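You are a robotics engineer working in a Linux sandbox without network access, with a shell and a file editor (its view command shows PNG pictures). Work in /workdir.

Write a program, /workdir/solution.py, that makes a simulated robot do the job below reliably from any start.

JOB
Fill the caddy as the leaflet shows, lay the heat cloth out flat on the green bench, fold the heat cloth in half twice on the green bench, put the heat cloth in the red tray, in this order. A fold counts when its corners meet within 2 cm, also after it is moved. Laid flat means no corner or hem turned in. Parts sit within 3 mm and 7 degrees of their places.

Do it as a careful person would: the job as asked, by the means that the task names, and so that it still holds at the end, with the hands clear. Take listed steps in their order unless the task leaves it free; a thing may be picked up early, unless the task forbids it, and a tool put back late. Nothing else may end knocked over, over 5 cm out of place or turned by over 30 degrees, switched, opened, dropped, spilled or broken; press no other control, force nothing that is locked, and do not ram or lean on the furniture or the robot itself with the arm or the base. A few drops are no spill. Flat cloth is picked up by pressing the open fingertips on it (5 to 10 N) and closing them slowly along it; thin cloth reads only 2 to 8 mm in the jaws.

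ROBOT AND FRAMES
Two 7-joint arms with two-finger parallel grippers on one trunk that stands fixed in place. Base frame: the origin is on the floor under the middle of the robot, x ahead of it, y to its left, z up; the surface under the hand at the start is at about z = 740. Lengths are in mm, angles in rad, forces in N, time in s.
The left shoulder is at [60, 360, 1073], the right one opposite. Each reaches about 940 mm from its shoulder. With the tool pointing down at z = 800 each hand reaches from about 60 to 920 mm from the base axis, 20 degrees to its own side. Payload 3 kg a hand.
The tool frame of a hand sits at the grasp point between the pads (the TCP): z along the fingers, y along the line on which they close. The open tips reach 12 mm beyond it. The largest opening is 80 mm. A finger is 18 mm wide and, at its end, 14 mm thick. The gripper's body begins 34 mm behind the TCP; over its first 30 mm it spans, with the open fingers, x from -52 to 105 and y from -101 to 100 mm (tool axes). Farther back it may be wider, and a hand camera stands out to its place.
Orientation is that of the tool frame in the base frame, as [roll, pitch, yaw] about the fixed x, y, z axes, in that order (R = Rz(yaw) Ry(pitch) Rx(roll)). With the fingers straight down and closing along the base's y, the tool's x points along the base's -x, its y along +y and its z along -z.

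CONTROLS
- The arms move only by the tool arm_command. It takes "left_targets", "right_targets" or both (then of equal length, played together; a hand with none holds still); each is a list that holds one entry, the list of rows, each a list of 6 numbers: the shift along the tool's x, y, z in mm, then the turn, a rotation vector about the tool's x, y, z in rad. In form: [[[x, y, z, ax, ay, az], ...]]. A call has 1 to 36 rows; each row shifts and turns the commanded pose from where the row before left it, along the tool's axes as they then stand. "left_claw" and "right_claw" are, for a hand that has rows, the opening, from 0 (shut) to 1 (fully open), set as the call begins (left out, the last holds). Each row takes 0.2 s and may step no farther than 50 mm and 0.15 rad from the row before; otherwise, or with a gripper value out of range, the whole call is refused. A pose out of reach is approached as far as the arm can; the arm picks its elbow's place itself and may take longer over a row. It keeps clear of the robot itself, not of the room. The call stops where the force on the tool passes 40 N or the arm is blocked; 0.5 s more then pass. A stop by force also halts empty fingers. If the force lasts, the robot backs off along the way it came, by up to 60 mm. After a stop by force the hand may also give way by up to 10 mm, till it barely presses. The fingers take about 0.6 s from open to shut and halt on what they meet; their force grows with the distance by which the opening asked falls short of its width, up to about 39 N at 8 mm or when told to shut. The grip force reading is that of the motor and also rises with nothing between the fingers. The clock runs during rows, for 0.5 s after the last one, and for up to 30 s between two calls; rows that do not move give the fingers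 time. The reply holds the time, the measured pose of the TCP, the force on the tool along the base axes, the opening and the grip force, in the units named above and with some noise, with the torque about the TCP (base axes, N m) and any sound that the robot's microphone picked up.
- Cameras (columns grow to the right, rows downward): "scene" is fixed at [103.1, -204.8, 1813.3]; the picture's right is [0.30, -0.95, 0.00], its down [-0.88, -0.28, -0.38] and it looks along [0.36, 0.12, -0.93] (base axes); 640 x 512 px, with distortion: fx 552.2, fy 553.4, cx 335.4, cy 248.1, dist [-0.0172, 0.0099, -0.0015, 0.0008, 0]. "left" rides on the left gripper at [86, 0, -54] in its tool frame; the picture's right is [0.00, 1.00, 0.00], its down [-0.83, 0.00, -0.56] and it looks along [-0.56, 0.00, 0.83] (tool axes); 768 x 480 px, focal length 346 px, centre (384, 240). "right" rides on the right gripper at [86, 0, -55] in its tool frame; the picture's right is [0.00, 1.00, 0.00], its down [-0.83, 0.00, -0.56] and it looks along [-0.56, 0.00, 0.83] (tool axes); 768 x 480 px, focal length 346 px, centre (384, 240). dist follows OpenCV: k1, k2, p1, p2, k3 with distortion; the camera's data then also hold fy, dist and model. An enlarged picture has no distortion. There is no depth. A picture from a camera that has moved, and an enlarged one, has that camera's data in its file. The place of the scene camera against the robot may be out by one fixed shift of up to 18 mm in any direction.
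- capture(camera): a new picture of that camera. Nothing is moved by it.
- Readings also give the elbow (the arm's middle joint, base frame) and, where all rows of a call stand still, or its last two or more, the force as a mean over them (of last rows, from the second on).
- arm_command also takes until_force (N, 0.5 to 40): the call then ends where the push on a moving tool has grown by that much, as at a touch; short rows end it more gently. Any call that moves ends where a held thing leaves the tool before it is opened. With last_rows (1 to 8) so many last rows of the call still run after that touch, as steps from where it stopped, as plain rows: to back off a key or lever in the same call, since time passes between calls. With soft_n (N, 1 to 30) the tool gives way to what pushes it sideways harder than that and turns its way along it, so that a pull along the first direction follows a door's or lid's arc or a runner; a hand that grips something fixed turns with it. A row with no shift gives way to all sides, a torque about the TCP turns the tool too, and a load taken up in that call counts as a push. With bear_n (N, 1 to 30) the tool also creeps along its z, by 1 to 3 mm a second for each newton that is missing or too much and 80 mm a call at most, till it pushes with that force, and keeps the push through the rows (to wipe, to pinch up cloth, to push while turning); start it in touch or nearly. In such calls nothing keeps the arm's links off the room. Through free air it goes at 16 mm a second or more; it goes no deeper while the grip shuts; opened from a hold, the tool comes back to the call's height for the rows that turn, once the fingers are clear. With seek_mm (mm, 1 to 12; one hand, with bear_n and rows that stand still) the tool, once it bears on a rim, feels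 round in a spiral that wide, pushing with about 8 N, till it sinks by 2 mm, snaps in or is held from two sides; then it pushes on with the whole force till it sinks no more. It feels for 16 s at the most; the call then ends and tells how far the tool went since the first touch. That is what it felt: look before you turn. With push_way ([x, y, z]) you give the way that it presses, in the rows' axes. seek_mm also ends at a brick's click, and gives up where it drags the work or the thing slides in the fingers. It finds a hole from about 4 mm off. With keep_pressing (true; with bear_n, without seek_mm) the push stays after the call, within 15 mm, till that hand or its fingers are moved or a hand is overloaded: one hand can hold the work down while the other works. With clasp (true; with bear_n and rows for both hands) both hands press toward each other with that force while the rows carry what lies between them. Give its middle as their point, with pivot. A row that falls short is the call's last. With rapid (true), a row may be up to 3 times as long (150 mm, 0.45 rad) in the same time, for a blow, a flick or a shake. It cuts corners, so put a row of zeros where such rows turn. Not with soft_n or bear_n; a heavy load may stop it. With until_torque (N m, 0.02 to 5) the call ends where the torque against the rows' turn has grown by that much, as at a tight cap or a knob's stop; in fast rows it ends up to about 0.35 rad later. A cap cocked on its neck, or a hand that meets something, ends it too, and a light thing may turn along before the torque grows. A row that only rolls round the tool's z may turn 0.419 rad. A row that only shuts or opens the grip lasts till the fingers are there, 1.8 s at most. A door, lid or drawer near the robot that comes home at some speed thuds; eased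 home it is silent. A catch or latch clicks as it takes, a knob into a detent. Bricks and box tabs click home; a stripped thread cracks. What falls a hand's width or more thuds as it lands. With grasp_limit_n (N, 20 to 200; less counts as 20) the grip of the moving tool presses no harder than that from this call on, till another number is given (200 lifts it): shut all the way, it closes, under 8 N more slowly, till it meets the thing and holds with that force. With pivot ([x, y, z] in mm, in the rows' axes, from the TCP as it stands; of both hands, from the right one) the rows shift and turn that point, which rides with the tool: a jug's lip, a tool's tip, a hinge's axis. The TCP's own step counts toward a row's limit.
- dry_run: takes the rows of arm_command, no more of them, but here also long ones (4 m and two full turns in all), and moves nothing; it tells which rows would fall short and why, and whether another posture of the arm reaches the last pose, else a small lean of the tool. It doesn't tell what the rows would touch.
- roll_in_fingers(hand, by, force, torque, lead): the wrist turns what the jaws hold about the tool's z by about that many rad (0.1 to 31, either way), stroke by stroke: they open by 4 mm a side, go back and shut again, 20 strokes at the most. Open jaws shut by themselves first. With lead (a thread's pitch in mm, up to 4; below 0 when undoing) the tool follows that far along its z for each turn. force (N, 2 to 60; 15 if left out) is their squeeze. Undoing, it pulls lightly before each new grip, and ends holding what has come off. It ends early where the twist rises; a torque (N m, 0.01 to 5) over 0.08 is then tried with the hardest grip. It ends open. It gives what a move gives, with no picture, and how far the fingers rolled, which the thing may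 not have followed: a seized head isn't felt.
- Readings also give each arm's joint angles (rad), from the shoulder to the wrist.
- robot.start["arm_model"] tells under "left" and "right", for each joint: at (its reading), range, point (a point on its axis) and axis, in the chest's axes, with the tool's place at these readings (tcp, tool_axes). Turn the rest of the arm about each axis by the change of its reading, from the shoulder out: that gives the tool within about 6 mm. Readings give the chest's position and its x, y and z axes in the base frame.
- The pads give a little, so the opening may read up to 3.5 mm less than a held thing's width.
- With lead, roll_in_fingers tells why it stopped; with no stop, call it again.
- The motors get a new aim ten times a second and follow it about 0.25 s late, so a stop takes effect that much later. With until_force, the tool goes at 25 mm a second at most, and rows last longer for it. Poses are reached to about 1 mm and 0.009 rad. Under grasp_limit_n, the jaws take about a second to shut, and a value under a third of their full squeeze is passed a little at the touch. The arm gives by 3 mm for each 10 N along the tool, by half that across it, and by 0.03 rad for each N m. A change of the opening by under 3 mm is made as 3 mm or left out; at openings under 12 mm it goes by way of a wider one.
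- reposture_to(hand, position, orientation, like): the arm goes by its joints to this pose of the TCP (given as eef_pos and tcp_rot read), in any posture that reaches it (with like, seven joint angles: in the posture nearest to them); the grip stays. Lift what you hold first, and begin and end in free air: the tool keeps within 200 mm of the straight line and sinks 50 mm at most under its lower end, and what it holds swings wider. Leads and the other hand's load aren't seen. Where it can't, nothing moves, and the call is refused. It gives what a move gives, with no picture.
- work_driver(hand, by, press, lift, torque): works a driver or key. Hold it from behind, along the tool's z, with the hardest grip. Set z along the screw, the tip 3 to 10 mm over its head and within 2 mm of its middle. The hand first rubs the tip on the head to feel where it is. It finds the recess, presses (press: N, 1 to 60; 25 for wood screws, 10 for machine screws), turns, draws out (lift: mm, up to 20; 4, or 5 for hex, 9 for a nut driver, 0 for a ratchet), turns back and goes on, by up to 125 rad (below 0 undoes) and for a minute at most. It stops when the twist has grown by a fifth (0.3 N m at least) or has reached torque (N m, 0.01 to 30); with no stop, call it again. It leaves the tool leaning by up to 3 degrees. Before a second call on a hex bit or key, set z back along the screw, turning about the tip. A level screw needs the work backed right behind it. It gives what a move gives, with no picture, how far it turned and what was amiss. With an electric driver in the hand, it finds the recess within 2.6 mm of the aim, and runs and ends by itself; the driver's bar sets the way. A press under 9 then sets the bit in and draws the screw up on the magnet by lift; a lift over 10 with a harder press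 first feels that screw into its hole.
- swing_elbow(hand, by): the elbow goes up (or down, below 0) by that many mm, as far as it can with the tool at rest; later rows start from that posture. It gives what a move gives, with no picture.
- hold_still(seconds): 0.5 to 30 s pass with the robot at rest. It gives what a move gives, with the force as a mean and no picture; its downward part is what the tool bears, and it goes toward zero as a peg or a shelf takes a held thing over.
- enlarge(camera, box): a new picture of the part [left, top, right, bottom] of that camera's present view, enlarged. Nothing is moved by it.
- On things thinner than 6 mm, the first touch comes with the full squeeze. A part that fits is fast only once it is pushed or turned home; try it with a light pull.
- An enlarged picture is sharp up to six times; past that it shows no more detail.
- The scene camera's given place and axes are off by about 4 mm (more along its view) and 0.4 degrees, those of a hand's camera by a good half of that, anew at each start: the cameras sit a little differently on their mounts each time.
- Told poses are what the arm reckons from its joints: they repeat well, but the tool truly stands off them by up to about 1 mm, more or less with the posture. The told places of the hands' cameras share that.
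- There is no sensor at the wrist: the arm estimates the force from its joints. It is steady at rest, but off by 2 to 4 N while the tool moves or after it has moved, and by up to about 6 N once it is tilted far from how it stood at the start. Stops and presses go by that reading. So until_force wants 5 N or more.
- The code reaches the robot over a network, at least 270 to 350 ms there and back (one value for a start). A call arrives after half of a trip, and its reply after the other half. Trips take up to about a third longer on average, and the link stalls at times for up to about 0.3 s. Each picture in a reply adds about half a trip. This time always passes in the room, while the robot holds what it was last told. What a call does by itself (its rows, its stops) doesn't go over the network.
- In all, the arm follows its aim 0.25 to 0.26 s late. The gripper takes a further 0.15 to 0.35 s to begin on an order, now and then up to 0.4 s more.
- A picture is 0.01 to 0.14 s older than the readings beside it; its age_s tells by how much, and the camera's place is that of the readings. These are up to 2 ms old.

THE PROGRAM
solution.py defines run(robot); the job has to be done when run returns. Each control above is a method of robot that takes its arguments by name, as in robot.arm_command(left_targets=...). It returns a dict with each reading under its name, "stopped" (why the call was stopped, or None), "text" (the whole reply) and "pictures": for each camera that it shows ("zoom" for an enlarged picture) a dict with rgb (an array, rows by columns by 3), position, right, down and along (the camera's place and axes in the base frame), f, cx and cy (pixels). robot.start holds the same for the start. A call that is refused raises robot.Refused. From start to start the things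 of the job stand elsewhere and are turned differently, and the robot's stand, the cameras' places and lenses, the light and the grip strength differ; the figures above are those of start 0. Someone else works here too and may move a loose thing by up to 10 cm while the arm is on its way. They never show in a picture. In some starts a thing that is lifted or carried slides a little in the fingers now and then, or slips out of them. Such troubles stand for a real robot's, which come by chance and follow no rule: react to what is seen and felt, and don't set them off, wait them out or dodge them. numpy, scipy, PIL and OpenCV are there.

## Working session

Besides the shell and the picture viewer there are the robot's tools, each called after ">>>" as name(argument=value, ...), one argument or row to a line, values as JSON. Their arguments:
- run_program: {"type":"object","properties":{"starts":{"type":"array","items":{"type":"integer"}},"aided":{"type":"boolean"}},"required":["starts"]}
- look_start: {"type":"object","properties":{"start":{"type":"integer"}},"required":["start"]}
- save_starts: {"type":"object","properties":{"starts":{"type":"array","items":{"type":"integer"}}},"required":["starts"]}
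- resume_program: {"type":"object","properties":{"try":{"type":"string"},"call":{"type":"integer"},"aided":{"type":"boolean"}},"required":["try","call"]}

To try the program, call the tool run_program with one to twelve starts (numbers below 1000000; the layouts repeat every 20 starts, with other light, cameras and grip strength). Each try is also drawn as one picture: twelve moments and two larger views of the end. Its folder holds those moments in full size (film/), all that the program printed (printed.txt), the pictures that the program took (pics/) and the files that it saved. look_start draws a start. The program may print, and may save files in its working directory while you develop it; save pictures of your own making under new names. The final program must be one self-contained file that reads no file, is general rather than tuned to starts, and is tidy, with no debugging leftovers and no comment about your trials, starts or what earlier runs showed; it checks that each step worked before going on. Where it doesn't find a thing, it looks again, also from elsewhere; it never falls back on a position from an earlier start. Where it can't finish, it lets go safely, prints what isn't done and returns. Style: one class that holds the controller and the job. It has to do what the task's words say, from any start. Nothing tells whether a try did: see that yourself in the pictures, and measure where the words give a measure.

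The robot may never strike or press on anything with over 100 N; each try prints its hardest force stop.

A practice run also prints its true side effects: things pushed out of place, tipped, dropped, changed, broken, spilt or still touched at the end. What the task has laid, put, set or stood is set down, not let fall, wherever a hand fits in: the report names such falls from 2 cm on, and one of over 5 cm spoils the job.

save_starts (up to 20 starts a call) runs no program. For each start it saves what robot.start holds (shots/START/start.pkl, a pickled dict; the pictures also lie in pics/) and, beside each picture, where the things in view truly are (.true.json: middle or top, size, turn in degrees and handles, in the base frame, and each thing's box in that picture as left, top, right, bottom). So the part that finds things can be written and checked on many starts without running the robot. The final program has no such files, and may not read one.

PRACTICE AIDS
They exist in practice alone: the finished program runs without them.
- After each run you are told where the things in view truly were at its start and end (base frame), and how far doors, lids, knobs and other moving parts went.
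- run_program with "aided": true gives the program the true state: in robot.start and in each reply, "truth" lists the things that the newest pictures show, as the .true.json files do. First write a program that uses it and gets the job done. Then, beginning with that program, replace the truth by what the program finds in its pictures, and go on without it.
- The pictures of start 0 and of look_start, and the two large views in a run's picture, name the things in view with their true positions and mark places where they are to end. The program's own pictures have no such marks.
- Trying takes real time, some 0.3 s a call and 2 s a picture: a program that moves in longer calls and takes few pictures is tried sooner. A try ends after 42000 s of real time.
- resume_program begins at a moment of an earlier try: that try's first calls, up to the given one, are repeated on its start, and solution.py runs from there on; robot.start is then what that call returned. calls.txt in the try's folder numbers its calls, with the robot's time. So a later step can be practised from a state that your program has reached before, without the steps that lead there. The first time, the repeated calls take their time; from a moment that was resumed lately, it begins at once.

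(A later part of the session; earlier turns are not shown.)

```bash
cd /workdir && cat src/35_cloth_plans.py
```

```text
# ---------------------------------------------------------------- planning for the cloth
# A pinch has a place, an opening, and the direction along which it raises a ridge of cloth.

FINGERTIP = np.array([0.0, 0.0, 12.0])
HANG = 1120.0   # height from which the cloth hangs free
STAND = 160.0   # x of the front of the robot's own stand


def hem_pinch(cloth, hold, side):
    """The pinch that takes a hold by its hem ahead (side 1) or back (-1). It is worth more on flat cloth.

    One fingertip stands on the bench, and the other draws the hem up against it.
    """
    hem = hold.hems[int(side < 0)]
    inward = across(hem) * side
    place = hold.place + hem * (hold.angle < 125) * (INSET + max(90 - hold.angle, 0) / 3)
    edge = (cloth.outline - place) @ np.transpose([hem, inward])
    place = place + inward * (15 + 18 * hold.deep + edge[(np.abs(edge) < (11, 6)).all(1), 1].min(initial=0))
    under = place + grid((-7, -7), (8, 30), 7).reshape(-1, 2) @ [hem, inward]
    heights = np.where(value_at(cloth, cloth.mask, under) > 0.5, value_at(cloth, cloth.heights, under), 25)
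    return Record(place=place, along=bearing(hem), opening=39 + 3 * hold.deep, roll=0.0 if hold.deep else 2.0 * side, kind='corner' if hold.angle < 125 else 'hem',
                  worth=hold.worth * np.interp(np.percentile(heights, 70), (5, 12, 25), (1, 0.7, 0.3)))


def hand_points(pose):
    """Points on the bulky parts of a hand."""
    body = [(x, y, -z) for x in (-27, 27) for y in range(-100, 101, 25) for z in (35, 100)]
    rest = [(x, 0, -z) for x in (-52, 106) for z in (48, 100)] + [(*point, -180) for point in ring(58, 12)[0]]
    return pose[:3] + orientation(pose).apply(body + rest)


def hands_apart(rows):
    """Whether the hands keep clear of each other in each row of their poses."""
    return all(clearance(one, 80, hand_points(other))[0] > 18 for row in rows for one, other in combinations(row, 2))


def crowding(poses):
    """By how much a hand lacks room from the other arm."""
    return sum(max(200 - norm(np.linspace(SHOULDERS[hand][:2], pose[:2], 12)[:-2] - poses[OTHER[hand]][:2]).min(), 0)
               for hand, pose in poses.items() if OTHER[hand] in poses)


def bench_poses(hand, place, yaw, roll, opening, points, liked=0.0):
    """The poses with the fingertips on the bench that are in reach and clear, with their costs.

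    The best, with room and near the pitch that is liked, come first.
    """
    poses = np.array([
        pose_with(FINGERTIP, at(place, BENCH + np.abs(np.sin(np.radians([pitch, roll]))) @ (9, opening / 2 + 12)),
                  tool_pose(place, 0, yaw, pitch, roll)) for pitch in (0, -8, 8, -16, 16, -24, 24, 32)])
    poses = poses[np.maximum(strain(hand, poses), strain(hand, raised(poses, 900))) < 0]
    rooms = clearance(poses, opening, points[norm(points[:, :2] - place) < 300], closing=True) if len(poses) else []
    return sorted(((pose, 0.25 * abs(pose[4] - liked) + 0.7 * max(15 - room, 0))
                   for pose, room in zip(poses, rooms) if room > 5), key=lambda each: each[1])


def bench_pose(*arguments):
    """The best of these poses, or None, with its cost."""
    return next(iter(bench_poses(*arguments)), (None, np.inf))


def air_pose(hand, place, height, yaw, wish=(0, 0)):
    """A pose in the air, with its pitch and roll as near to a wish as the arm's reach allows."""
    leans = sorted(product(range(-40, 41, 10), repeat=2), key=lambda lean: np.hypot(*lean))
    poses = np.array([tool_pose(place, height, yaw, *np.add(wish, lean)) for lean in leans])
    return poses[np.maximum(strain(hand, poses), 0).argmin()]


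def room_along(path, opening, points):
    """How near the hand comes to any of the points on its way through the poses."""
    return clearance(np.linspace(path[:-1], path[1:], 8).reshape(-1, 6), opening, points).min()


def laying_path(hand, place, yaw, back, height, points, pitch=0.0):
    """The slanting way on which a hand lays hanging cloth down at a place, or None if it has no room.

    It is shallow at first, so that the lower hem trails and is not rolled under.
    """
    for end, _ in bench_poses(hand, place, yaw, 0, 54, points, pitch):
        path = np.array([air_pose(hand, place + back * share, 765 + (height - 765) * rise, yaw, end[4:])
                         for share, rise in ((1, 1), (0.92, 0.96), (0.66, 0.85), (0.45, 0.55), (0.22, 0.26))]
                        + [end + np.r_[10 * unit(back), 13, 0, 0, 0], end + (0, 0, 5, 0, 0, 0)])
        if room_along(np.vstack([path, raised(end, 900)]), 36, points) > 10:
            return path
    return None


def facing(station):
    """The poses of hands that face each other at a station: (x, y, height, direction, distance).

    When they are close together, their wrists lean apart.
    """
    x, y, height, angle, span = station
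    lean = (np.interp(span, (170, 260), (-12, 0)), 0)
    return {hand: air_pose(hand, (x, y) - heading(angle + yaw) * span / 2, height, angle + yaw, lean)
            for hand, yaw in OUTWARD.items()}


def station_of(poses):
    left, right = poses['left'], poses['right']
    return np.r_[(left + right)[:3] / 2, wrap(bearing(left - right) - 90), norm((left - right)[:2])]


def swinging_paths(poses, stations):
    """The ways of both hands from their poses through stations. They come to face each other by the first."""
    stations = np.vstack([station_of(poses), stations])
    paths = {hand: [pose] for hand, pose in poses.items()}
    for index, (start, end) in enumerate(zip(stations, stations[1:])):
        count = int(max(norm(end[:3] - start[:3]) / 90, abs(end[3] - start[3]) / 15)) + 1
        for share in np.arange(1, count + 1) / count:
            for hand, pose in facing(start + (end - start) * share).items():
                if index == 0:
                    pose[3:] += (1 - share) * (poses[hand] - facing(start)[hand])[3:]
                paths[hand].append(pose)
    return {hand: np.array(path) for hand, path in paths.items()}


def lifting_paths(poses, square):
    """The ways on which one or both hands lift the cloth from their pinches, till it hangs over the work square."""
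    poses = {hand: raised(pose, max(pose[2], 860)) for hand, pose in poses.items()}
    if len(poses) == 1:
        return {hand: np.array([pose, air_pose(hand, (pose[:2] + square[:2]) / 2, 1100, pose[3]),
                                air_pose(hand, square[:2], 1200, square[2])]) for hand, pose in poses.items()}
    *middle, _, angle, span = station_of(poses)
    span = min(span, max(span - 20, 150))
    return swinging_paths(poses, [(*(middle + square[:2]) / 2, 1050, angle, span), (*square[:2], HANG, square[2], span)])


def pinch_plans(pinches, points):
    """Ways to make one or two pinches, best first: the pose of each hand, its pinch, and a cost."""
    plans = []
    for hands in (['left', 'right'], ['right', 'left']):
        held = dict(zip(hands, pinches))
        if len(held) == 2 and unit(held['left'].place - held['right'].place)[1] < -0.3:
            continue
        options = []
        for hand, pinch in held.items():
            other = held.get(OTHER[hand])
            line = bearing(other.place - pinch.place) if other else pinch.along
            natural = OUTWARD[hand] + wrap(line - OUTWARD[hand]) + wrap(pinch.along - line)
            options.append([
                [(pose, cost + 0.08 * abs(turn) * bool(other) + 4 * (wrap(line - OUTWARD[hand] + 20) / 90) ** 2)
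                 for pose, cost in bench_poses(hand, pinch.place, natural + turn, pinch.roll * (-1 if turn else 1),
                                               pinch.opening, points)] for turn in (0, -180, 180)])
        for leans in product(*options):
            for choice in sorted(product(*leans), key=lambda choice: sum(cost for _, cost in choice)):
                poses, costs = zip(*choice)
                if len(poses) == 1 or clearance(poses[0], 80, hand_points(poses[1]))[0] > 20:
                    poses = dict(zip(hands, poses))
                    plans.append(Record(poses=poses, pinches=held, cost=sum(costs) + 0.5 * crowding(poses)))
                    break
    return sorted(plans, key=lambda plan: plan.cost)


def hem_choices(cloth, holds):
    """Pinches at two holds that seem to be on one hem, or else at one hold, with their worth.

    On a cloth that lies open, a pinch askew of that hem would twist its corner over.
    """
    firsts, seconds = ([(hold, hem_pinch(cloth, hold, side)) for hold in holds] for side in (1, -1))
    choices = [(pinch.worth - 1, [pinch]) for _, pinch in firsts + seconds]
    for (first, one), (second, other) in product(firsts, seconds):
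        hem, span = (second.along - first.along) % (2.0 * len(cloth.outline)), norm(second.place - first.place)
        if hem < CLOTH + 50 and norm(other.place - one.place) > 135:
            askew = max(abs(wrap(pinch.along - bearing(other.place - one.place), 180)) for pinch in (one, other))
            vain = first.vain and second.vain or cloth.share > 0.75 and askew > 45
            choices.append((one.worth + other.worth + np.interp(hem / span, (1.3, 1.8), (0.8, 0)) - vain
                            + np.interp(span, (150, 230, 305, 318, 342, 360), (0, 0.2, 0.25, 0.45, 0.45, -0.4)), [one, other]))
    return choices


def bundle_choices(cloth, holds, released):
    """Pinches that open a bundle which was let go at one or two places, with their worth.

    What trailed farthest is a true corner. The bundle is stretched between that and the end by which it was held.
    """
    pinches = [(norm(np.subtract(released, hold.place)).min(), hem_pinch(cloth, hold, side)) for hold in holds for side in (1, -1)]
    length = max(reach for reach, _ in pinches)
    tips = [(pinch.worth / 2 + (reach - length) / 100, pinch) for reach, pinch in pinches]
    return [(worth - 1, [tip]) for worth, tip in tips] + [
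        (worth + end.worth / 2 - reach / 200, [end, tip])
        for (worth, tip), (reach, end) in product(tips, pinches) if norm(tip.place - end.place) > 150]


def spreading_plans(choices, square, points):
    """Ways to make the pinches of one of the choices and lift the cloth, best first."""
    choices = sorted(choices, key=lambda choice: -choice[0])
    for first in range(0, len(choices), 8):
        plans = [(plan.cost - 70 * worth, plan) for worth, pinches in choices[first:first + 8]
                 for plan in pinch_plans(pinches, points)[:3]]
        for _, plan in sorted(plans, key=lambda each: each[0])[:6]:
            plan.paths = lifting_paths(plan.poses, square)
            if hands_apart(zip(*plan.paths.values())):
                yield plan


def pat(ahead, rise):
    """Stations (ahead, rise) at which shut fingertips come down gently to a rise and stay there a while."""
    return [(ahead, rise + more) for more in (2, 1.1, 0.4, 0, 0, 0)]


def track(place, way, stations):
    """The points, with their heights over the bench, of stations (ahead, rise) from a place on."""
    return np.array([np.r_[place + way * ahead, rise] for ahead, rise in stations])


def smoothing_path(pose, way):
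    """The way of shut fingertips that presses a hem flat which was let go at a pose, and draws the cloth taut."""
    stations = [(-10, 22), (-12, 12), (-17, 6)] + pat(-20, 0.7) + [(12, 0.9), (12, 0.9)]
    return pose + np.pad(track(0, way, stations), ((0, 0), (0, 3)))


def stroking(flaw):
    """The track of shut fingertips that opens what is turned in on top: a light stroke that lingers on its crease."""
    creases = [spot for spot in (-24, -15, -6, 3, 12) if min(flaw.lack, 20) - 30 < spot < flaw.lack - 3]
    pats = [station for spot in creases for station in pat(spot, 1.4) + [(spot, 3.4)]]
    return track(flaw.place, flaw.way, [(-flaw.lack - 30, 3.4)] + pats + [(flaw.lack + 14, 3.4)])


def pressing(flaw):
    """The track of shut fingertips that draws out a tent or a pleat, which would roll under if stroked.

    The ridge of a tent is pressed inward and down, first beside the flaw, where it is more open.
    """
    if flaw.lack >= 20:
        return track(flaw.place, flaw.way, [(-20, 12)] + pat(-20, 0.5) + [(min(flaw.lack, 40) - 18, 0.5)])
    ridge, height = min(1.2 * flaw.lack - 18, 0), max(flaw.height, 8)
    press = [(ridge, height + 6), (ridge - 1, height), (0.3 * ridge - 12, 0.55 * height)] + pat(-17, 0.7)
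    pull = [(flaw.lack * share - 17, 0.9) for share in (0.25, 0.5, 0.75, 1, 1, 1)]
    return np.vstack([track(flaw.place + flaw.hem * 24, flaw.way, press + [(-17, height + 6)]),
                      track(flaw.place, flaw.way, press + pull)])


def rubbing_plans(cloth, spots, way, points):
    """Ways to lead shut fingertips along a track, best first. Where it can, the other hand pins an open cloth."""
    inside = cloth.cells[grown(cloth.mask, -20)]
    pins = [(inside[norm(inside - spots[0, :2] + turned(way, turn) * distance).argmin()], abs(turn) / 5)
            for turn, distance in product((0, -35, 35), (170, 230)) if cloth.share > 0.7]
    plans = []
    for pin, cost in pins + [(None, 100)]:
        tips = [Record(place=spot, along=bearing(way * side), opening=0, roll=0.0, kind='rub')
                for spot, side in ((spots[-1, :2], -1), (pin, 1)) if spot is not None]
        for plan in pinch_plans(tips, points)[:3]:
            plan.hand, *others = plan.poses
            plan.track = plan.poses[plan.hand] + np.pad(spots - at(spots[-1], 0), ((0, 0), (0, 3)))
            start = plan.poses[plan.hand] = plan.track[0] + (0, 0, 1.2, 0, 0, 0)
            plan.cost += cost
            if clearance(start, 0, points)[0] > 5 and all(
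                    clearance(start, 0, hand_points(plan.poses[other]))[0] > 20 for other in others):
                plans.append(plan)
    return sorted(plans, key=lambda plan: plan.cost)


def halving_paths(poses, place):
    """Each hand's way to lift the cloth, lay it at a pose, and press the new crease forward and flat.

    The way down is shallow at first, so that the hems trail, and then drags the layers no more.
    """
    stations = [(-240, 196), (-240, 171), (-82, 110), (-38, 60), (-7, 20), (0, 7),
                (2, 26), (4, 18), (11, 13), (16, 8), (19, 2), (19, 2), (19, 2), (19, 9)]
    left, right = poses['left'], poses['right']
    middle, turn = (left + right)[:2] / 2, wrap(place[2] + 90 - bearing(left - right), 180)
    return {hand: np.array([pose + (0, 0, 196, 0, 0, 0)] + [
        np.r_[placed((65 + ahead, 0), place) + turned(pose[:2] - middle, turn), pose[2:] + (rise, turn, 0, 0)]
        for ahead, rise in stations]) for hand, pose in poses.items()}


def ridge_pinch(middle, inward):
    """The pinch that raises a ridge square to a hem."""
    return Record(place=middle + inward * 15, along=bearing(inward), kind='fold', opening=45, roll=0.0)


def halving_plans(middles, upper, lengthwise, room_at, points, quarterings):
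    """Ways to pinch both ends of a middle line of the flat cloth and lay it folded at a place, best first.

    That line best has the direction lengthwise, and the half toward the way upper is best on top.
    The crease ends up where there are quarterings for it.
    """
    def line(plan):
        return bearing(plan.poses['left'] - plan.poses['right'])

    area = np.vstack([ring(1.0, 40, square=True)[0], (0, 0)]) * (CLOTH / 4 + 45, CLOTH / 2) - (45, 0)
    plans = [plan for ends in (middles[::2], middles[1::2])
             for plan in pinch_plans([ridge_pinch(end, unit(other - end)) for end, other in (ends, ends[::-1])], points)[:3]]
    for plan in sorted(plans, key=lambda plan: (abs(wrap(line(plan) - lengthwise, 180)) > 45, plan.cost)):
        facing_angle = line(plan) - 90
        for side in (0, 180) if heading(facing_angle) @ (upper - 0.1) < 0 else (180, 0):
            angles = facing_angle + side + np.array([0, -20, 20, -45, 45, -70, 70, -89, 89])
            ways = ((place, halving_paths(plan.poses, place))
                    for place in resting_places(room_at, area, angles[np.abs(wrap(angles - 85)) < 125], (500, -70)))
            free = ((place, paths) for place, paths in ways if all(
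                strain(hand, path).max() < 0 and room_along(path[2:7], 40, points) > 10 for hand, path in paths.items())
                and any(quarterings(placed((CLOTH / 4 + 10, 0), place), -heading(place[2]))))
            for place, paths in islice(free, 3):
                yield Record(**vars(plan), place=place, paths=paths, turn=wrap(place[2] - facing_angle, 180))


def drawing_twist(bench):
    """How far to the left of its way the second crease faces while the cloth is drawn. The way bends to that side."""
    return -45 if bench[:, 0].min() - STAND > 100 else 45


def drawing_track(edge, descent, run, turn):
    """Stations (x, y, rise, direction, tilt) that draw a hanging cloth up over the bench's edge at a pose.

    After a descent (ahead, rise, tilt) they run across the bench and turn, with the cloth trailing like a cart.
    """
    skew, turns = 55 * np.sign(turn), np.linspace(0, turn, 8)
    arc = (run, 0) - 183 * np.sign(turn) * across(heading(skew + turns) - heading(skew))
    stations = np.array([(ahead, 0, rise, 0, tilt) for ahead, rise, tilt in descent + [(140, 16, 0)]]
                        + [(*place, 28, angle, 0) for place, angle in zip(arc, turns)]
                        + [(*arc[-1] + heading(turn) * 6, 27, turn, 0)])
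    return np.column_stack([placed(stations[:, :2], edge), stations[:, 2:] + (0, edge[2], 0)])


def drawing_tracks(bench, tray, room_at):
    """Tracks over an edge of the bench that end with the cloth pointing at the tray, with their costs.

    Where the robot's stand leaves no room at the front edge, they go over the right one.
    There the hand tilts, so as to reach out under the hand rail.
    """
    front, right = bench.min(0)
    if drawing_twist(bench) < 0:
        out = -min(60, (front - STAND) / 2)
        descent = [(out, 265, 0), (out, 130, 0), (out, 31, 0), (out + 15, 16, 0), (20, 16, 0)]
        lanes = (480, 70), (440, 70), (400, 70), (370, 70), (345, 65), (330, 60), (315, 55), (300, 50)
        tracks = [(abs(beside - 400) / 20 - 0.5 * turn - 0.3 * run, drawing_track((front, tray[1] + beside, 0), descent, run, -turn))
                  for beside, turn in lanes for run in (325, 295, 265)]
    else:
        descent = [(130, 265, 0), (50, 255, 80), (-58, 240, 80), (-58, 178, 80), (-100, 140, 60), (-80, 80, 38),
                   (-45, 35, 24), (-10, 22, 18), (50, 16, 0)]
        tracks = [(-0.1 * (behind + run) - 0.5 * turn, drawing_track((tray[0] + behind, right, 90), descent, run, turn))
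                  for behind in (320, 290, 260) for run, turn in ((505, 110), (470, 110), (450, 100), (420, 90))]
    diamond = turned(ring(CLOTH / 4, 16, square=True)[0], 45) - (100, 0)
    return [(cost + max(10 - min(room_at(placed(diamond, pose)).min() for pose in track[-10:, [0, 1, 3]]), 0), track)
            for cost, track in tracks]


def drawing(track, twist, lean):
    """The poses of a hand along a track, and those that then bend the held corner up into a fin.

    The new crease faces a twist to the left of the way, and for the fin the hand turns to that.
    """
    end, angle = track[-1, :2], track[-1, 3]
    leans = Rotation.from_euler('YZY', [(tilt, -2 * twist, lean - 45) for tilt in track[:, 4]], degrees=True)
    lay = np.array([pose_with(FINGERTIP, at(place, BENCH + rise), tool_pose(place, 0, *angles + (direction, 0, 0)))
                    for (*place, rise, direction, _), angles in zip(track, leans.as_euler('ZYX', degrees=True))])
    bend = np.array([pose_with(FINGERTIP, at(end + heading(angle + twist) * ahead, BENCH + rise),
                               lay[-1] + np.r_[0, 0, 0, twist, 45, 0] * share)
                     for ahead, rise, share in ((4, 17, 0.25), (8, 10.4, 0.5), (8, 9.4, 0.75), (8, 8.4, 1), (5, 7.4, 1))])
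    return Record(lay=lay, bend=bend, twist=twist, place=np.r_[end - heading(angle) * 88, angle])


def quartering_plans(middle, inward, twist, tracks, points):
    """Ways for the right hand to take a halved cloth by the middle of its crease and lead it along a track, best first.

    The hand begins with a lean away from the cloth, and turns by 45 degrees as it rises. So the cloth hangs flat,
    folded again, with all its corners lowest. Drawn over an edge, its layers stay taut and do not shift on each other.
    """
    spot, plans = middle + inward * 17, []
    for lean, turns in product((22, 11, 33, 0), (0, 360)):
        pinch = pose_with(FINGERTIP, at(spot, BENCH + 3.4), tool_pose(spot, 0, bearing(-inward) + turns, lean))
        lift = pinch + [np.r_[inward * 30, 120, 0, -10, 0], np.r_[inward * 140, 265, 0, -45, 0]]
        if strain('right', np.vstack([pinch, raised(pinch, 900), lift])).max() > 0 or clearance(pinch, 42, points)[0] < 8:
            continue
        for cost, track in tracks:
            way = drawing(track, twist, lean)
            path = np.vstack([lift, way.lay, way.bend])
            slack = -strain('right', np.vstack([pinch, path])).max()
            if slack > 0:
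                plans.append(Record(**vars(way), poses={'right': pinch}, paths={'right': path},
                                    pinches={'right': Record(place=spot, along=bearing(inward), opening=42)},
                                    cost=cost + 2 * abs(lean - 22) - min(slack, 40) / 2))
    return (plan for plan in sorted(plans, key=lambda plan: plan.cost)
            if room_along(np.vstack([plan.lay[-12:], plan.bend[1::3]]), 30, points) > 10)


def stowing_path(grip, angle, tray):
    """The way on which a hand draws the folded cloth, whose diagonal has an angle, square into the tray.

    The cloth trails like a cart, and the hand turns with it. It never hangs, so its layers stay together.
    """
    knots = np.repeat(grip[:2] + grid((-240, -240), (241, 241), 20).reshape(-1, 2), 4, 0)
    corners = tray[2] + np.resize([-135, -45, 45, 135], len(knots))
    shares = np.linspace(0, 1, 21)[:, None, None]
    points = (1 - shares) ** 2 * grip[:2] + 2 * shares * (1 - shares) * knots + shares ** 2 * (tray[:2] + heading(corners) * 80)
    steps, turns, skews = np.diff(points, axis=0), [0 * corners], []
    for step in steps:
        skews.append(wrap(bearing(step.T) - angle - turns[-1]))
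        turns.append(turns[-1] + np.degrees(np.sin(np.radians(skews[-1])) * norm(step) / 150))
    rises = np.minimum(3 + norm(points - grip[:2]), 60)
    paths = grip + np.dstack([points - grip[:2], rises, turns, 0 * points])
    costs = (np.abs(wrap(angle + turns[-1] - corners)) + 0.15 * np.abs(skews).max(0) + 0.02 * norm(steps).sum(0)
             + np.maximum(strain('right', paths.reshape(-1, 6)), 0).reshape(rises.shape).max(0))
    path = paths[1:, costs.argmin()]
    return np.vstack([path, path[-1] + np.r_[heading(corners[costs.argmin()]) * 22, -54, 0, 0, 0]])


def stowing_plans(foot, outward, angle, tray, sunk):
    """Ways for the right hand to take the folded cloth by a fin, and to draw it into the tray, best first.

    To sweep up a fin that has sunk, the outer finger goes down to the bench.
    """
    plans = []
    for turn in range(-450, 451, 180):
        grip = tool_pose(foot, BENCH + 17.5, bearing(outward) + turn)
        start = grip + np.r_[outward * 7, -1.5 - 1.5 * sunk, 0, 0, 6 * sunk * np.sign(wrap(turn))]
        path = stowing_path(grip, angle, tray)
        if clearance(start, 46, tray_points(tray))[0] > 2:
            plans.append(Record(poses={'right': start}, paths={'right': path}, grip=grip,
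                                pinches={'right': Record(place=foot, along=bearing(outward) + 90, opening=46)},
                                cost=strain('right', path).max() + 0.3 * np.abs(path[:, 3] - 45).max()))
    return sorted(plans, key=lambda plan: plan.cost)[:2]


def resting_places(room_at, area, angles, wish):
    """Poses near a wish at which the points of an area have room, best first; early angles are liked better."""
    centres = grid((310, -330), (800, 200), 20).reshape(-1, 2)
    found = []
    for rank, angle in enumerate(angles):
        room = room_at(centres[:, None] + turned(area, angle)).min(1)
        costs = 0.1 * norm(centres - wish) + 2 * rank + np.interp(room, (-200, 15, 35, 70), (700, 40, 8, 0))
        found += [(cost, np.append(centre, angle)) for cost, centre in zip(costs, centres)]
    return [pose for _, pose in sorted(found, key=lambda each: each[0])[:250]]


def work_square(room_at, points):
    """The pose at which the spread cloth has most room while both hands reach its corners."""
    centres = grid((330, -330), (800, 200), 10).reshape(-1, 2)
    area = np.vstack([ring(1.0, 56, square=True)[0], grid((-1, -1), (1.1, 1.1), 0.4).reshape(-1, 2)]) * CLOTH / 2
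    spots = {hand: np.array([(-1, y), (1, y)]) * (CLOTH / 2 - INSET) for hand, y in (('left', 1), ('right', -1))}
    found = []
    for angle in range(-30, 31, 5):
        room = room_at(centres[:, None] + turned(area, angle)).min(1)
        cost = 0.2 * abs(angle) + np.interp(room, (-200, 15, 35, 70), (700, 25, 5, 0))
        for hand, corners in spots.items():
            level = norm(centres[:, None] + turned(corners, angle) - SHOULDERS[hand][:2])
            cost += 0.15 * np.maximum(level.max(1) - 680, 0) + 0.15 * np.maximum(350 - level.min(1), 0)
        found += [(cost[index], np.append(centres[index], angle)) for index in np.argsort(cost)[:40]]

    def full_cost(candidate):
        cost, pose = candidate
        return cost + sum(min(bench_pose(hand, place, OUTWARD[hand] + pose[2], 0, 40, points)[1], 40)
                          for hand, corners in spots.items() for place in placed(corners, pose))

    return min(sorted(found, key=lambda candidate: candidate[0])[:200], key=full_cost)[1]
```

```bash
cd /workdir && cat src/60_cloth.py; cat src/40_control.py
```

```text
    # ------------------------------------------------------------ handling the cloth

    def free_room(self, cells):
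        """How far places are from the things on the bench and from its edge."""
        return np.minimum(self.room_at(cells), -gap(self.bench, cells))

    def spot_cloth(self):
        """The rough place of the cloth, from wide views."""
        cells = grid((150, -700), (1000, 700), 5)
        views = [self.look_from(place, 1230) for place in ((520, 150), (520, -80))]
        for view, thing in product(views, self.things()):
            hide(view, thing)
        mask = largest(heap(views, cells, self.bench))
        return cells[mask].mean(0) if mask.any() else self.tray[:2]

    def see_tray(self):
        """Measure the tray's place again, with the right camera; at first also that end of the bench."""
        views = [self.look_from(self.tray[:2] + shift, 1230, hand='right') for shift in ((30, 250), (30, 0))]
        if self.tray_home is None:
            self.cameras['right'].cast = views[0].cast = views[1].cast = colour_cast(views)
            self.bench = box((0, 0, 0), (self.bench[:, 0].min(), find_bench(views)[:, 1].min()), self.bench.max(0))
        self.tray = find_tray(views, self.bench)

    def align_camera(self, hand):
        """Correct the place of a hand's camera, by looking down at the bench both ways round."""
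        place = (SHOULDERS[hand][:2] + (420, 0)) * (1, 0.45)
        yaw = bearing(place - SHOULDERS[hand][:2])
        views = [self.look_from(place, 1230, 34, yaw + turn, hand=hand) for turn in (90, -90)]
        shift = mounting_shift(views, grid(place - 300, place + 300, 1.5))
        self.note('aligned', hand, shift)
        self.cameras[hand].error[:2] += shift

    def viewer(self, place):
        """The hand whose camera looks best at a place."""
        return 'left' if norm(place - self.tray[:2]) > 170 else 'right'

    def see_cloth(self, place):
        """The cloth from three places above it. Follows it if it is not where it was expected."""
        for _ in range(4):
            hand = self.viewer(place)
            yaw = LOOKING[hand]
            views = [self.look_from(place + turned(offset, yaw), 1230, pitch, yaw, at(place, BENCH), 255, hand)
                     for *offset, pitch in ((150, -115, 46), (150, 115, 46), (20, 0, 34))]
            for view, thing in product(views, self.things()):
                hide(view, thing)
            cells = grid(place - 260, place + 260, 1.25)
            cloth = find_cloth(views, cells, gap(self.bench, cells) < -3)
            self.note('cloth', cloth and (cloth.centre, cloth.share))
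            if cloth is None:
                place = self.spot_cloth()
                continue
            cloth.views = views
            middle = (cloth.outline.min(0) + cloth.outline.max(0)) / 2
            if norm(middle - place) < 20 or norm(cloth.outline - place).max() < 250:
                break
            place = middle
        if cloth is None:
            raise Unfinished('the cloth was not found')
        return cloth

    def has_cloth(self, hand):
        return 0.9 < self.width(hand) < 13

    def approach(self, plans):
        """Bring the open hands over the pinches of the first plan that the arms can follow.

        Gives that plan, with the hands' way back.
        """
        for hand in SHOULDERS:
            self.park(hand)
        for plan in plans:
            paths = {hand: self.way(hand, self.pose(hand), raised(pose, 880), 960) for hand, pose in plan.poses.items()}
            rows, onward = self.steps(paths, 40), getattr(plan, 'paths', plan.poses)
            if hands_apart(rows) and self.can_follow(
                    {hand: np.vstack([paths[hand], pose, onward[hand]]) for hand, pose in plan.poses.items()}):
                plan.back = dict(zip(paths, self.steps(paths, 48)[::-1].swapaxes(0, 1)))
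                if self.move(paths, opening={hand: pinch.opening for hand, pinch in plan.pinches.items()}, rest=1) and all(
                        map(self.unwind, paths)):
                    return plan
                for hand in SHOULDERS:
                    self.park(hand)
        return None

    def touch(self, poses, heights, step=15):
        """Lower hands over the cloth's heights to their poses on the bench, the last bit slowly."""
        def above(rises):
            return {hand: [pose + (0, 0, rise, 0, 0, 0) for rise in rises(hand)] for hand, pose in poses.items()}

        if not self.move(above(lambda hand: [8 + heights[hand]]), step=step):
            return False
        self.move(above(lambda hand: [4, 2.8, 1.8, 0.8, 0, -0.6, -1.2]), step=4, until_force=25)
        return True

    def pinch(self, poses, heights, force=7):
        """Raise a ridge of cloth between the pressed fingertips, ease off and shut them on it.

        Gives the hands that then hold it.
        """
        if not self.touch(poses, heights):
            return []
        self.grip(poses, None, rows=3, bear_n=force)
        pressed = {hand: self.pose(hand) for hand in poses}
        self.grip(poses, np.clip(0.42 * min(map(self.width, poses)), 14, 20), rows=2, bear_n=force)
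        rise = 2.0 if self.readings['stopped'] else 2 + 0.3 * force  # a stop takes the give out of the arms
        self.move({hand: pose + (0, 0, rise, 0, 0, 0) for hand, pose in pressed.items()}, step=4, rest=2)
        self.shut(poses)
        return [hand for hand in poses if self.has_cloth(hand)]

    def shut(self, hands):
        """Shut the fingers. Those that halt with little force get a new start."""
        for last in (False, False, True):
            self.grip(hands, 0, rows=2)
            self.note('pinch', [(h, self.pose(h)[2].round(1), self.width(h), self.readings[h + '_finger_force']) for h in hands])
            hands = [hand for hand in hands if self.readings[hand + '_finger_force'] < 9]
            if last or not hands:
                break
            self.grip(hands, 13, rows=2)

    def undo_pinch(self, poses, opening):
        """Open the fingers and lift them a little. A ridge that they held is drawn flat again."""
        holding = {hand: pose for hand, pose in poses.items() if self.has_cloth(hand)}
        if holding:
            self.grip(holding, 13, rows=2)
            self.move({hand: self.pose(hand) + (0, 0, 1, 0, 0, 0) for hand in holding}, rest=1)  # a hand that gave way returns
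            if self.touch(holding, dict.fromkeys(holding, -4), 2):
                self.grip(holding, None, rows=3, bear_n=7)
                self.grip(holding, opening, rows=2, bear_n=7)
        self.move({hand: self.pose(hand) + (0, 0, 20, 0, 0, 0) for hand in poses}, step=6)
        self.grip(poses, opening, rows=3)

    def release(self, hands, opening=36):
        """Let go of the cloth and rise from it slowly."""
        self.released = [self.pose(hand)[:2] for hand in hands]
        self.grip(hands, opening, rows=2)
        self.rise(hands)

    def rise(self, hands):
        self.move({hand: [self.pose(hand) + (0, 0, 15, 0, 0, 0)] for hand in hands}, step=5)
        self.move({hand: [raised(self.pose(hand), 900)] for hand in hands}, step=22)

    def lift_cloth(self, paths):
        """Lift the cloth along the paths, slowly at first. False if it was lost or the way was barred."""
        return (self.move({hand: path[0] for hand, path in paths.items()}, step=22)
                and self.move({hand: path[1:] for hand, path in paths.items()}, rest=1)
                and all(map(self.has_cloth, paths)))

    def lead(self, paths, step, rest=0):
        """Lead the held cloth along paths. False if it was lost or the way was barred.

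        A light grip may be reported as lost while the cloth is still between the fingers; then the move goes on.
        """
        for stops in range(12):
            rows = self.steps(paths, step)
            if not all(map(self.has_cloth, paths)):
                break
            if self.move(paths, step=step, rest=rest):
                return True
            if 'left the tool' not in self.readings['text'] and (stops > 1 or 'out of reach' not in self.readings['text']):
                break
            reached = norm(rows - list(map(self.pose, paths))).sum(1).argmin()
            paths = dict(zip(paths, rows[min(reached + 1, len(rows) - 1):].swapaxes(0, 1)))
        return False

    def lead_in_legs(self, paths, legs):
        """Lead the held cloth along paths, in legs of (poses, step, rest). False if it was lost or the way was barred."""
        ends = np.cumsum([leg[0] for leg in legs])
        return all(self.lead({hand: path[end - count:end] for hand, path in paths.items()}, step, rest)
                   for end, (count, step, rest) in zip(ends, legs))

    def lay_with_both(self, hem_side, flip, bundled):
        """Stretch the cloth that hangs from both hands and lay it on the work square, turned over if asked.

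        The pinched hem is on its far side (1) or its near one (-1).
        """
        def swing(place, height, span):
            return swinging_paths(self.poses(), [(*place, height, turn, span)])

        def has_room(place):  # a wall stands behind the bench
            return self.room_at(place + hem).min() > 5 and (place + 0.8 * hem)[:, 0].max() < self.bench[:, 0].max() - 105

        middle, turn = self.square[:2], self.square[2]
        loose = self.move(swing(middle, HANG, 400 if bundled else CLOTH - 2 * INSET + 8), step=2.5, until_force=6)
        taut = station_of(self.poses())[4] - (0 if loose else 12)
        self.note('taut', taut, [(self.width(h), self.force(h)) for h in SHOULDERS])
        if not all(map(self.has_cloth, SHOULDERS)):
            return
        hem = across(heading(turn)) * np.linspace(-CLOTH / 2, CLOTH / 2, 11)[:, None]
        way, spans = -hem_side if flip else hem_side, np.arange(taut, min(taut, 290) - 1, -50)
        for side, reach, aside, span, most in product((way, -way), range(124, 0, -12), (0, -20), spans, (430, 380)):
            ahead = heading(turn) * side
            end = placed((reach * side, aside), self.square)
            run = next((run for run in range(most, 330, -10) if has_room(end - ahead * run)), 330)
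            start = swing(end - ahead * run, HANG - 15, span)
            paths = {hand: laying_path(hand, pose[:2], pose[3], -ahead * run, 1066, self.obstacles(), pose[4] * (span < 260))
                     for hand, pose in facing((*end, 900, turn, span)).items()}
            if all(path is not None for path in paths.values()) and self.can_follow(
                    {hand: np.vstack([start[hand], path]) for hand, path in paths.items()}):
                self.note('lay', side, reach, run, aside, span, side != hem_side)
                self.bias *= side * hem_side
                if self.lead(start, 30):
                    self.lay(paths, side == hem_side)
                return

    def lay(self, paths, hem_ahead):
        """Let the hanging cloth come to rest at the start of the paths, lay it down along them, and let go.

        A pinched hem that is ahead would fall under the cloth. So it is drawn out and pressed flat.
        """
        if self.lead_in_legs(paths, ((1, 30, 3), (2, 20, 0), (3, 48, 0), (1, 10, 0))) and hem_ahead:
            self.note('laid', [self.width(h) for h in paths])
            ends = {hand: path[-1] - (0, 0, 5, 0, 0, 0) for hand, path in paths.items()}
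            self.undo_pinch(ends, 54)
            self.grip(ends, 0, rows=2)
            if not any(map(self.has_cloth, paths)):
                self.move({hand: smoothing_path(end, unit((end - paths[hand][-2])[:2])) for hand, end in ends.items()},
                          step=4, until_force=25)
        if all(self.pose(hand)[2] < BENCH + 60 for hand in paths):
            self.release(paths, 36 * any(map(self.has_cloth, paths)))

    def lay_with_one(self, hand):
        """Lift the cloth by one point and lay it across the work square. If that fails, let it sink there."""
        self.park(OTHER[hand])
        self.lift_cloth(lifting_paths({hand: self.pose(hand)}, self.square))
        middle, angles = self.square[:2], self.square[2] + np.array([45, -45, 20, -20, 0]) * (1 if hand == 'left' else -1)
        paths = (laying_path(hand, middle + heading(angle) * reach, angle, -(reach + 270) * heading(angle), 1210, self.obstacles())
                 for reach in range(220, 0, -30) for angle in angles)
        for path in islice((path for path in paths if path is not None and self.can_follow({hand: path})), 1):
            self.note('one', path[-1], path[0])
            self.lay({hand: path}, False)
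        if self.has_cloth(hand):
            self.note('SINK')
            self.travel(hand, air_pose(hand, middle, BENCH + 50, self.pose(hand)[3]), 1000)
            self.release([hand])

    def put_cloth_down(self):
        """If the cloth is still held, lay it out with one hand."""
        holding = list(filter(self.has_cloth, SHOULDERS))
        if holding:
            self.grip(holding, 0, rows=2)
            self.grip([OTHER[holding[-1]]], 50, rows=2)
            self.lay_with_one(holding[-1])

    def rub(self, cloth, spots, way):
        """Lead shut fingertips along a track over the cloth."""
        plan = self.approach(rubbing_plans(cloth, spots, way, self.obstacles()))
        if plan is None:
            return
        self.show(cloth, plan, 'rub')
        if self.touch(plan.poses, dict.fromkeys(plan.poses, 4)):
            self.move({plan.hand: plan.track}, step=4, until_force=25)
            self.note('rubstop', self.readings['stopped'])
        self.rise(plan.poses)
        self.move(plan.back)
        self.note('rubbed', self.truth())

    def relay(self, cloth, choices, flip=False):
        """Take the cloth by the pinches of one of the choices and lay it out, turned over if asked.

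        Gives the pinches by which it was held, or None if it was left as it lay, since one missed.
        """
        choices = [(worth - 0.4 * sum(norm(pinch.place - spot) < 45 for pinch in pinches for spot in self.avoided), pinches)
                   for worth, pinches in choices]
        plan = self.approach(spreading_plans(choices, self.square, self.obstacles()))
        if plan is None:
            raise Unfinished('the cloth is out of reach')
        self.show(cloth, plan, ('FLIP ' if flip else '') + ' '.join(f'{p.kind[:2]}{p.worth:.1f}' for h, p in sorted(plan.pinches.items())))
        self.note('kinds', {hand: pinch.kind for hand, pinch in plan.pinches.items()})
        hands = self.pinch(plan.poses, {hand: 0.6 * height_near(cloth, pose[:2], 25) for hand, pose in plan.poses.items()})
        if len(hands) < len(plan.poses) and not (hands and len(self.avoided) > 3):
            self.avoided += [pinch.place for hand, pinch in plan.pinches.items() if hand not in hands]
            self.undo_pinch(plan.poses, 36)
            self.rise(plan.poses)
            self.move(plan.back)
            return None
        if len(hands) == 2 and self.lift_cloth(plan.paths):
< truncated lines 277-285 >
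...orners farthest from the creases."""
        self.make_room()
        for deep in (1, 2, 1, 2):
            cloth = self.see_cloth(place[:2])
            holds = find_holds(cloth, deep)
            depths = np.array([hold.place @ heading(place[2]) + 15 * (hold.angle > 125) for hold in holds])
            self.avoided = []
            with suppress(Unfinished):
                if self.relay(cloth, hem_choices(cloth, list(compress(holds, depths < depths.min() + 50)))):
                    return

    def spread_cloth(self):
        """Lay the cloth out and rub it smooth till it lies flat.

        It is held by ever better holds, and at last by two corners. Where that opens nothing, two layers may
        have been held, and the next holds are deep. A steep tent is pressed open. What is turned in underneath is
        left to trail once more; if it stays, the cloth is laid the other side up, where it can be stroked open.
        """
        def tries(flaw):
            return [old for old in rubbed if norm(flaw.place - old.place) < 30 and flaw.way @ old.way > 0.3
                    and max(flaw.lack, flaw.height) > 0.7 * max(old.lack, old.height)]

        def chances(flaw):
            if not flipped and (flat and flaw.lack < 7 and flaw.height < 14 if flaw.tent else flaw.height < 9):
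                return 0
            return 1 + (flaw.height > 13) if flat or flaw.lack < 5 else 3 if flaw.height > 11 else 2

        place, rubbed, hung, share, flip, flipped = self.spot_cloth(), [], 0, 0, False, False
        while self.readings['t'] < PATIENCE:
            cloth = self.see_cloth(place)
            place, flaws = cloth.centre, find_flaws(cloth)
            self.note('flaws', is_flat(cloth, 8), [(f.place.round(), round(f.lack), round(f.height), round(f.thickness), 'T' * bool(f.tent), len(tries(f))) for f in flaws])
            worst = max(flaws, key=lambda flaw: flaw.lack, default=None)
            lack = worst.lack if worst else 0
            nearly = cloth.share > 0.8 and lack < 75
            flat = is_flat(cloth, 14 if rubbed else 8) and lack < 14 and all(flaw.height < 25 for flaw in flaws)
            due = [flaw for flaw in flaws if len(tries(flaw)) < chances(flaw)]
            if nearly and due and len(rubbed) < 12 and (hung >= 1 + (lack > 30 and not flip) or flat):
                flaw = min(due, key=lambda flaw: len(tries(flaw)))
                flaw.stroked = not tries(flaw)[-1].stroked if tries(flaw) and flipped else flip or not flaw.tent
                self.rub(cloth, stroking(flaw) if flaw.stroked else pressing(flaw), flaw.way)
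                rubbed.append(flaw)
            elif flat:
                self.show(cloth, None, 'FLAT')
                return cloth
            else:
                pressed_in = bool(worst and tries(worst) and (lack < 30 or worst.height < 12))
                flip = nearly and hung + pressed_in > 1
                bundled = cloth.share < 0.45 and self.released
                deep = abs(cloth.share - share) < 0.04 and share < 0.7 and not bundled
                holds = find_holds(cloth, deep)
                for hold in holds:
                    hold.worth *= 0.75 if nearly and lack > 9 and (hold.place - worst.place) @ worst.way > -60 else 1
                    hold.vain = cloth.share < 0.7 and any(norm(hold.place - spot) < 55 for spot in self.released)
                pinches = self.relay(cloth, bundle_choices(cloth, holds, self.released) if bundled else hem_choices(cloth, holds), flip)
                if pinches:
                    corners = [pinch.place for pinch in pinches.values() if pinch.kind == 'corner']
                    wide = len(corners) == 2 and norm(corners[0] - corners[1]) > 245 and cloth.share > 0.45
                    place, rubbed, hung = self.square[:2], [], 1 if flip else hung + (wide and not deep or nearly / 2)
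                    share, flipped = 0 if deep else cloth.share, flipped or flip
        raise Unfinished('the cloth would not lie flat and fold true')


# ---------------------------------------------------------------- the job

PATIENCE = 6000.0  # time after which the cloth is not spread anew


class Unfinished(Exception):
    """A step of the job could not be done."""


class Job:
    """The controller of both arms, and the job that it does with them."""

    def __init__(self, robot):
        self.robot = robot
        self.readings = robot.hold_still(seconds=0.5)
        self.cameras = {hand: self.camera_on(hand) for hand in SHOULDERS}
        self.parking = {'left': tool_pose((400, 330), 1080, -40), 'right': tool_pose((400, -350), 1080, 20)}
        self.bench = self.leaflet = self.tray = self.tray_home = self.caddy = self.covered = self.square = None
        self.held = None   # the part that was last taken
        self.loose = []    # parts that stand on the bench
        self.seated = []   # parts that stand in the caddy
        self.failures = []  # poses of parts, and of the tool, at which a part could not be taken
        self.avoided = []  # places at which a pinch caught no cloth, or did no good
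        self.released = []  # places at which the cloth was last let go
        self.bias = 45.0   # the diagonal along which the cloth is drawn, as an angle from the work square's

    # ------------------------------------------------------------ moving

    def pose(self, hand):
        """The tool's pose, with its yaw counted on through the turns that the wrist has made."""
        turn = Rotation.from_euler('xyz', self.readings[hand + '_tcp_rot']) * DOWN.inv()
        pose = np.r_[self.readings[hand + '_eef_pos'], turn.as_euler('ZYX', degrees=True)]
        twist = np.degrees(self.readings[hand + '_joint angles'][6]) * (1 if hand == 'left' else -1)
        rough = bearing(wrist_offset(hand, pose)) + twist
        pose[3] = rough + wrap(pose[3] - rough)
        return pose

    def poses(self):
        return {hand: self.pose(hand) for hand in SHOULDERS}

    def width(self, hand):
        return self.readings[hand + '_gripper_width']

    def force(self, hand):
        return np.array(self.readings[hand + '_wrist_force'])

    def steps(self, paths, step):
        """The hands' common way through their paths, as poses by row and hand. All end together."""
        ways = [np.vstack([self.pose(hand), path]) for hand, path in paths.items()]
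        corners = np.stack([np.pad(way, ((max(map(len, ways)) - len(way), 0), (0, 0)), 'edge') for way in ways], 1)
        poses = [corners[0]]
        for start, end in zip(corners, corners[1:]):
            tenths = np.array([rows_between(leg) for leg in np.linspace(start, end, 11, axis=1)])
            count = max(norm(end[:, :3] - start[:, :3]).max() / step, 10 * norm(tenths[..., 3:]).max() / 0.14, 0.5)
            poses.extend(np.linspace(start, end, int(np.ceil(count)) + 1)[1:])
        return np.array(poses)

    def move(self, paths, step=48.0, opening=None, rest=0, **options):
        """Lead each hand through its pose or list of poses. False if stopped or left short."""
        poses = self.steps(paths, step)
        poses = np.concatenate([poses] + [poses[-1:]] * rest)
        for first in range(0, len(poses) - 1, 36):
            command = dict(options)
            for index, hand in enumerate(paths):
                command[hand + '_targets'] = [rows_between(poses[first:first + 37, index])]
                if opening is not None:
                    command[hand + '_claw'] = (opening[hand] if isinstance(opening, dict) else opening) / 80
            self.readings = self.robot.arm_command(**command)
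            goals = poses[first:first + 37][-1]
            missed = max(norm(self.pose(hand)[:3] - goal[:3]) for hand, goal in zip(paths, goals))
            if self.readings['stopped'] or missed > 12:
                return False
        return True

    def grip(self, hands, opening, rows=1, **options):
        """Set the opening of hands that stand still, or with None keep it."""
        for hand in hands:
            options[hand + '_targets'] = [[[0.0] * 6] * rows]
            if opening is not None:
                options[hand + '_claw'] = opening / 80
        self.readings = self.robot.arm_command(**options)

    def can_follow(self, paths):
        """Whether the arms can go along these paths from where they are."""
        poses = self.steps(paths, 48.0)
        poses = poses[np.unique(np.linspace(0, len(poses) - 1, 37).astype(int))]
        rows = {hand + '_targets': [rows_between(poses[:, index])] for index, hand in enumerate(paths)}
        try:
            return 'every row is in reach' in self.robot.dry_run(**rows)['text']
        except self.robot.Refused:
            return False

    def way(self, hand, start, goal, height):
        """Poses that lead up to a height at least, across within reach, and down to a goal."""
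        def slow_climb(pose, top):  # among the things on the bench the rows are short
            return [raised(pose, level) for level in np.arange(pose[2] + 22, min(top - 10, 930), 22)]

        ends = raised([start, goal], 0)
        ends[:, 2] = np.maximum([start[2], goal[2]], height)
        count = 2 + int(max(norm(ends[1, :3] - ends[0, :3]) / 44, np.abs(ends[1, 3:] - ends[0, 3:]).sum() / 7.8))
        level = within_reach(hand, np.linspace(*ends, count))
        if self.leaflet is not None and height < LEAFLET_TOP + 40:
            if clearance(level, 60, leaflet_points(self.leaflet)).min() < 15:
                return self.way(hand, start, goal, height + 30)
        return np.vstack(slow_climb(start, ends[0, 2]) + [level] + slow_climb(goal, ends[1, 2])[::-1] + [goal])

    def travel(self, hand, goal, height, opening=None):
        """Go to a pose over the top of things, and come to rest there."""
        return self.move({hand: self.way(hand, self.pose(hand), goal, height)}, opening=opening, rest=1)

    def reach(self, hand, goal, height, opening=None):
        """Travel with an empty hand. Where the arm is wound up or jams, give it its usual posture, then the other arm too."""
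        for jammed in ([hand] * (self.winding(hand) > 1.5), [hand], [OTHER[hand], hand]):
            for arm in jammed:
                self.reset_posture(arm)
            if self.travel(hand, goal, height, opening):
                return
        raise Unfinished(f'the {hand} hand cannot get to {np.round(goal[:3])}')

    def winding(self, hand):
        """How far the upper arm is twisted. Much of that swings the elbow out when the arm is drawn in."""
        return abs(self.readings[hand + '_joint angles'][2])

    def reset_posture(self, hand, *over):
        """Take a hand up and, by the joints, ahead of its shoulder and then high over poses, with the elbow on top."""
        self.move({hand: within_reach(hand, raised([self.pose(hand)], max(self.pose(hand)[2], 1120)))})
        for goal in within_reach(hand, raised([tool_pose(SHOULDERS[hand] + (400, 0, 0), 0), *over], 1120)):
            turn, yaw = np.radians([bearing(wrist_offset(hand, goal)), goal[3]]) * (1 if hand == 'left' else -1)
            with suppress(self.robot.Refused):
                self.readings = self.robot.reposture_to(
                    hand=hand, position=goal[:3].tolist(), orientation=orientation(goal).as_euler('xyz').tolist(),
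                    like=[-float(turn), 0.0, 0.0, 2.2, 0.0, 1.0, float(yaw - turn)])

    def unwind(self, hand):
        """Give an arm that is wound up its usual posture, and bring the hand back. False if it did not get there."""
        pose = self.pose(hand)
        if self.winding(hand) < 1.2:
            return True
        self.reset_posture(hand, pose)
        return self.travel(hand, pose, 960)

    # ------------------------------------------------------------ looking

    def tool(self, hand):
        return self.pose(hand)[:3], orientation(self.pose(hand))

    def camera_on(self, hand):
        """How a hand's camera sits on its tool."""
        view = make_view(self.robot.capture(camera=hand)['pictures'][hand], self.tool(hand), self.width(hand))
        tcp, turn = self.tool(hand)
        return Record(offset=turn.inv().apply(view.position - tcp), axes=turn.inv().as_matrix() @ view.axes,
                      focal=view.focal, centre=view.centre, size=np.array(view.rgb.shape[1::-1]),
                      error=np.zeros(6), cast=None)

    def look(self, hand, target=None, half=0.0):
        """A view of a hand's camera: all of it, or enlarged to a half width around a target."""
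        camera, (tcp, turn) = self.cameras[hand], self.tool(hand)
        if target is None:
            picture = self.robot.capture(camera=hand)['pictures'][hand]
        else:
            local = (turn.inv().apply(target - tcp) - camera.offset) @ camera.axes
            size = np.minimum(camera.size * half * camera.focal / local[2] / camera.size[1], camera.size / 2)
            middle = np.clip(camera.centre + camera.focal * local[:2] / local[2], size, camera.size - size)
            frame = np.r_[middle - size, middle + size].round().astype(int).tolist()
            picture = self.robot.enlarge(camera=hand, box=frame)['pictures']['zoom']
        view = make_view(picture, (tcp, turn), self.width(hand))
        view.cast = camera.cast
        mount(view, camera.error)
        return view

    def look_from(self, place, height, pitch=34.0, yaw=0.0, target=None, half=0.0, hand='left'):
        """A view with a hand's camera at a place; a pitch of 34 makes it look straight down."""
        if not self.has_cloth(OTHER[hand]):
            self.park(OTHER[hand])
        pose = pose_with(self.cameras[hand].offset, at(place, height), tool_pose(place, 0, yaw, pitch))
        self.reach(hand, within_reach(hand, pose[None])[0], min(pose[2], 1060), opening=80)
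        return self.look(hand, target, half)

    def park(self, hand):
        """Take a hand out of the way; first straight away from the other one, if that is near."""
        pose, away = self.pose(hand), self.pose(hand)[:3] - self.pose(OTHER[hand])[:3]
        if norm(pose[:3] - self.parking[hand][:3]) > 20:
            if norm(away) < 230:
                aside = pose + np.r_[unit(away[:2]) * 100, 0, 0.4 * (OUTWARD[hand] - pose[3]), 0, 0]
                self.travel(hand, raised(aside, max(pose[2], 930)), 930)
            self.reach(hand, self.parking[hand], 1000, opening=80)
            if self.winding(hand) > 0.6:
                self.reset_posture(hand)
                self.reach(hand, self.parking[hand], 1000)

    def things(self, but=None):
        """Points on each thing that rises high above the bench."""
        return ([caddy_points(self.caddy), leaflet_points(self.leaflet)]
                + [part_points(part.name, part.pose) for part in self.loose if part is not but]
                + [part_points(part.name, self.hole_pose(part.hole), HOLE_FLOOR) for part in self.seated])

    def obstacles(self, but=None):
        return np.vstack(self.things(but) + [tray_points(self.tray), wall_points(self.bench)])
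```

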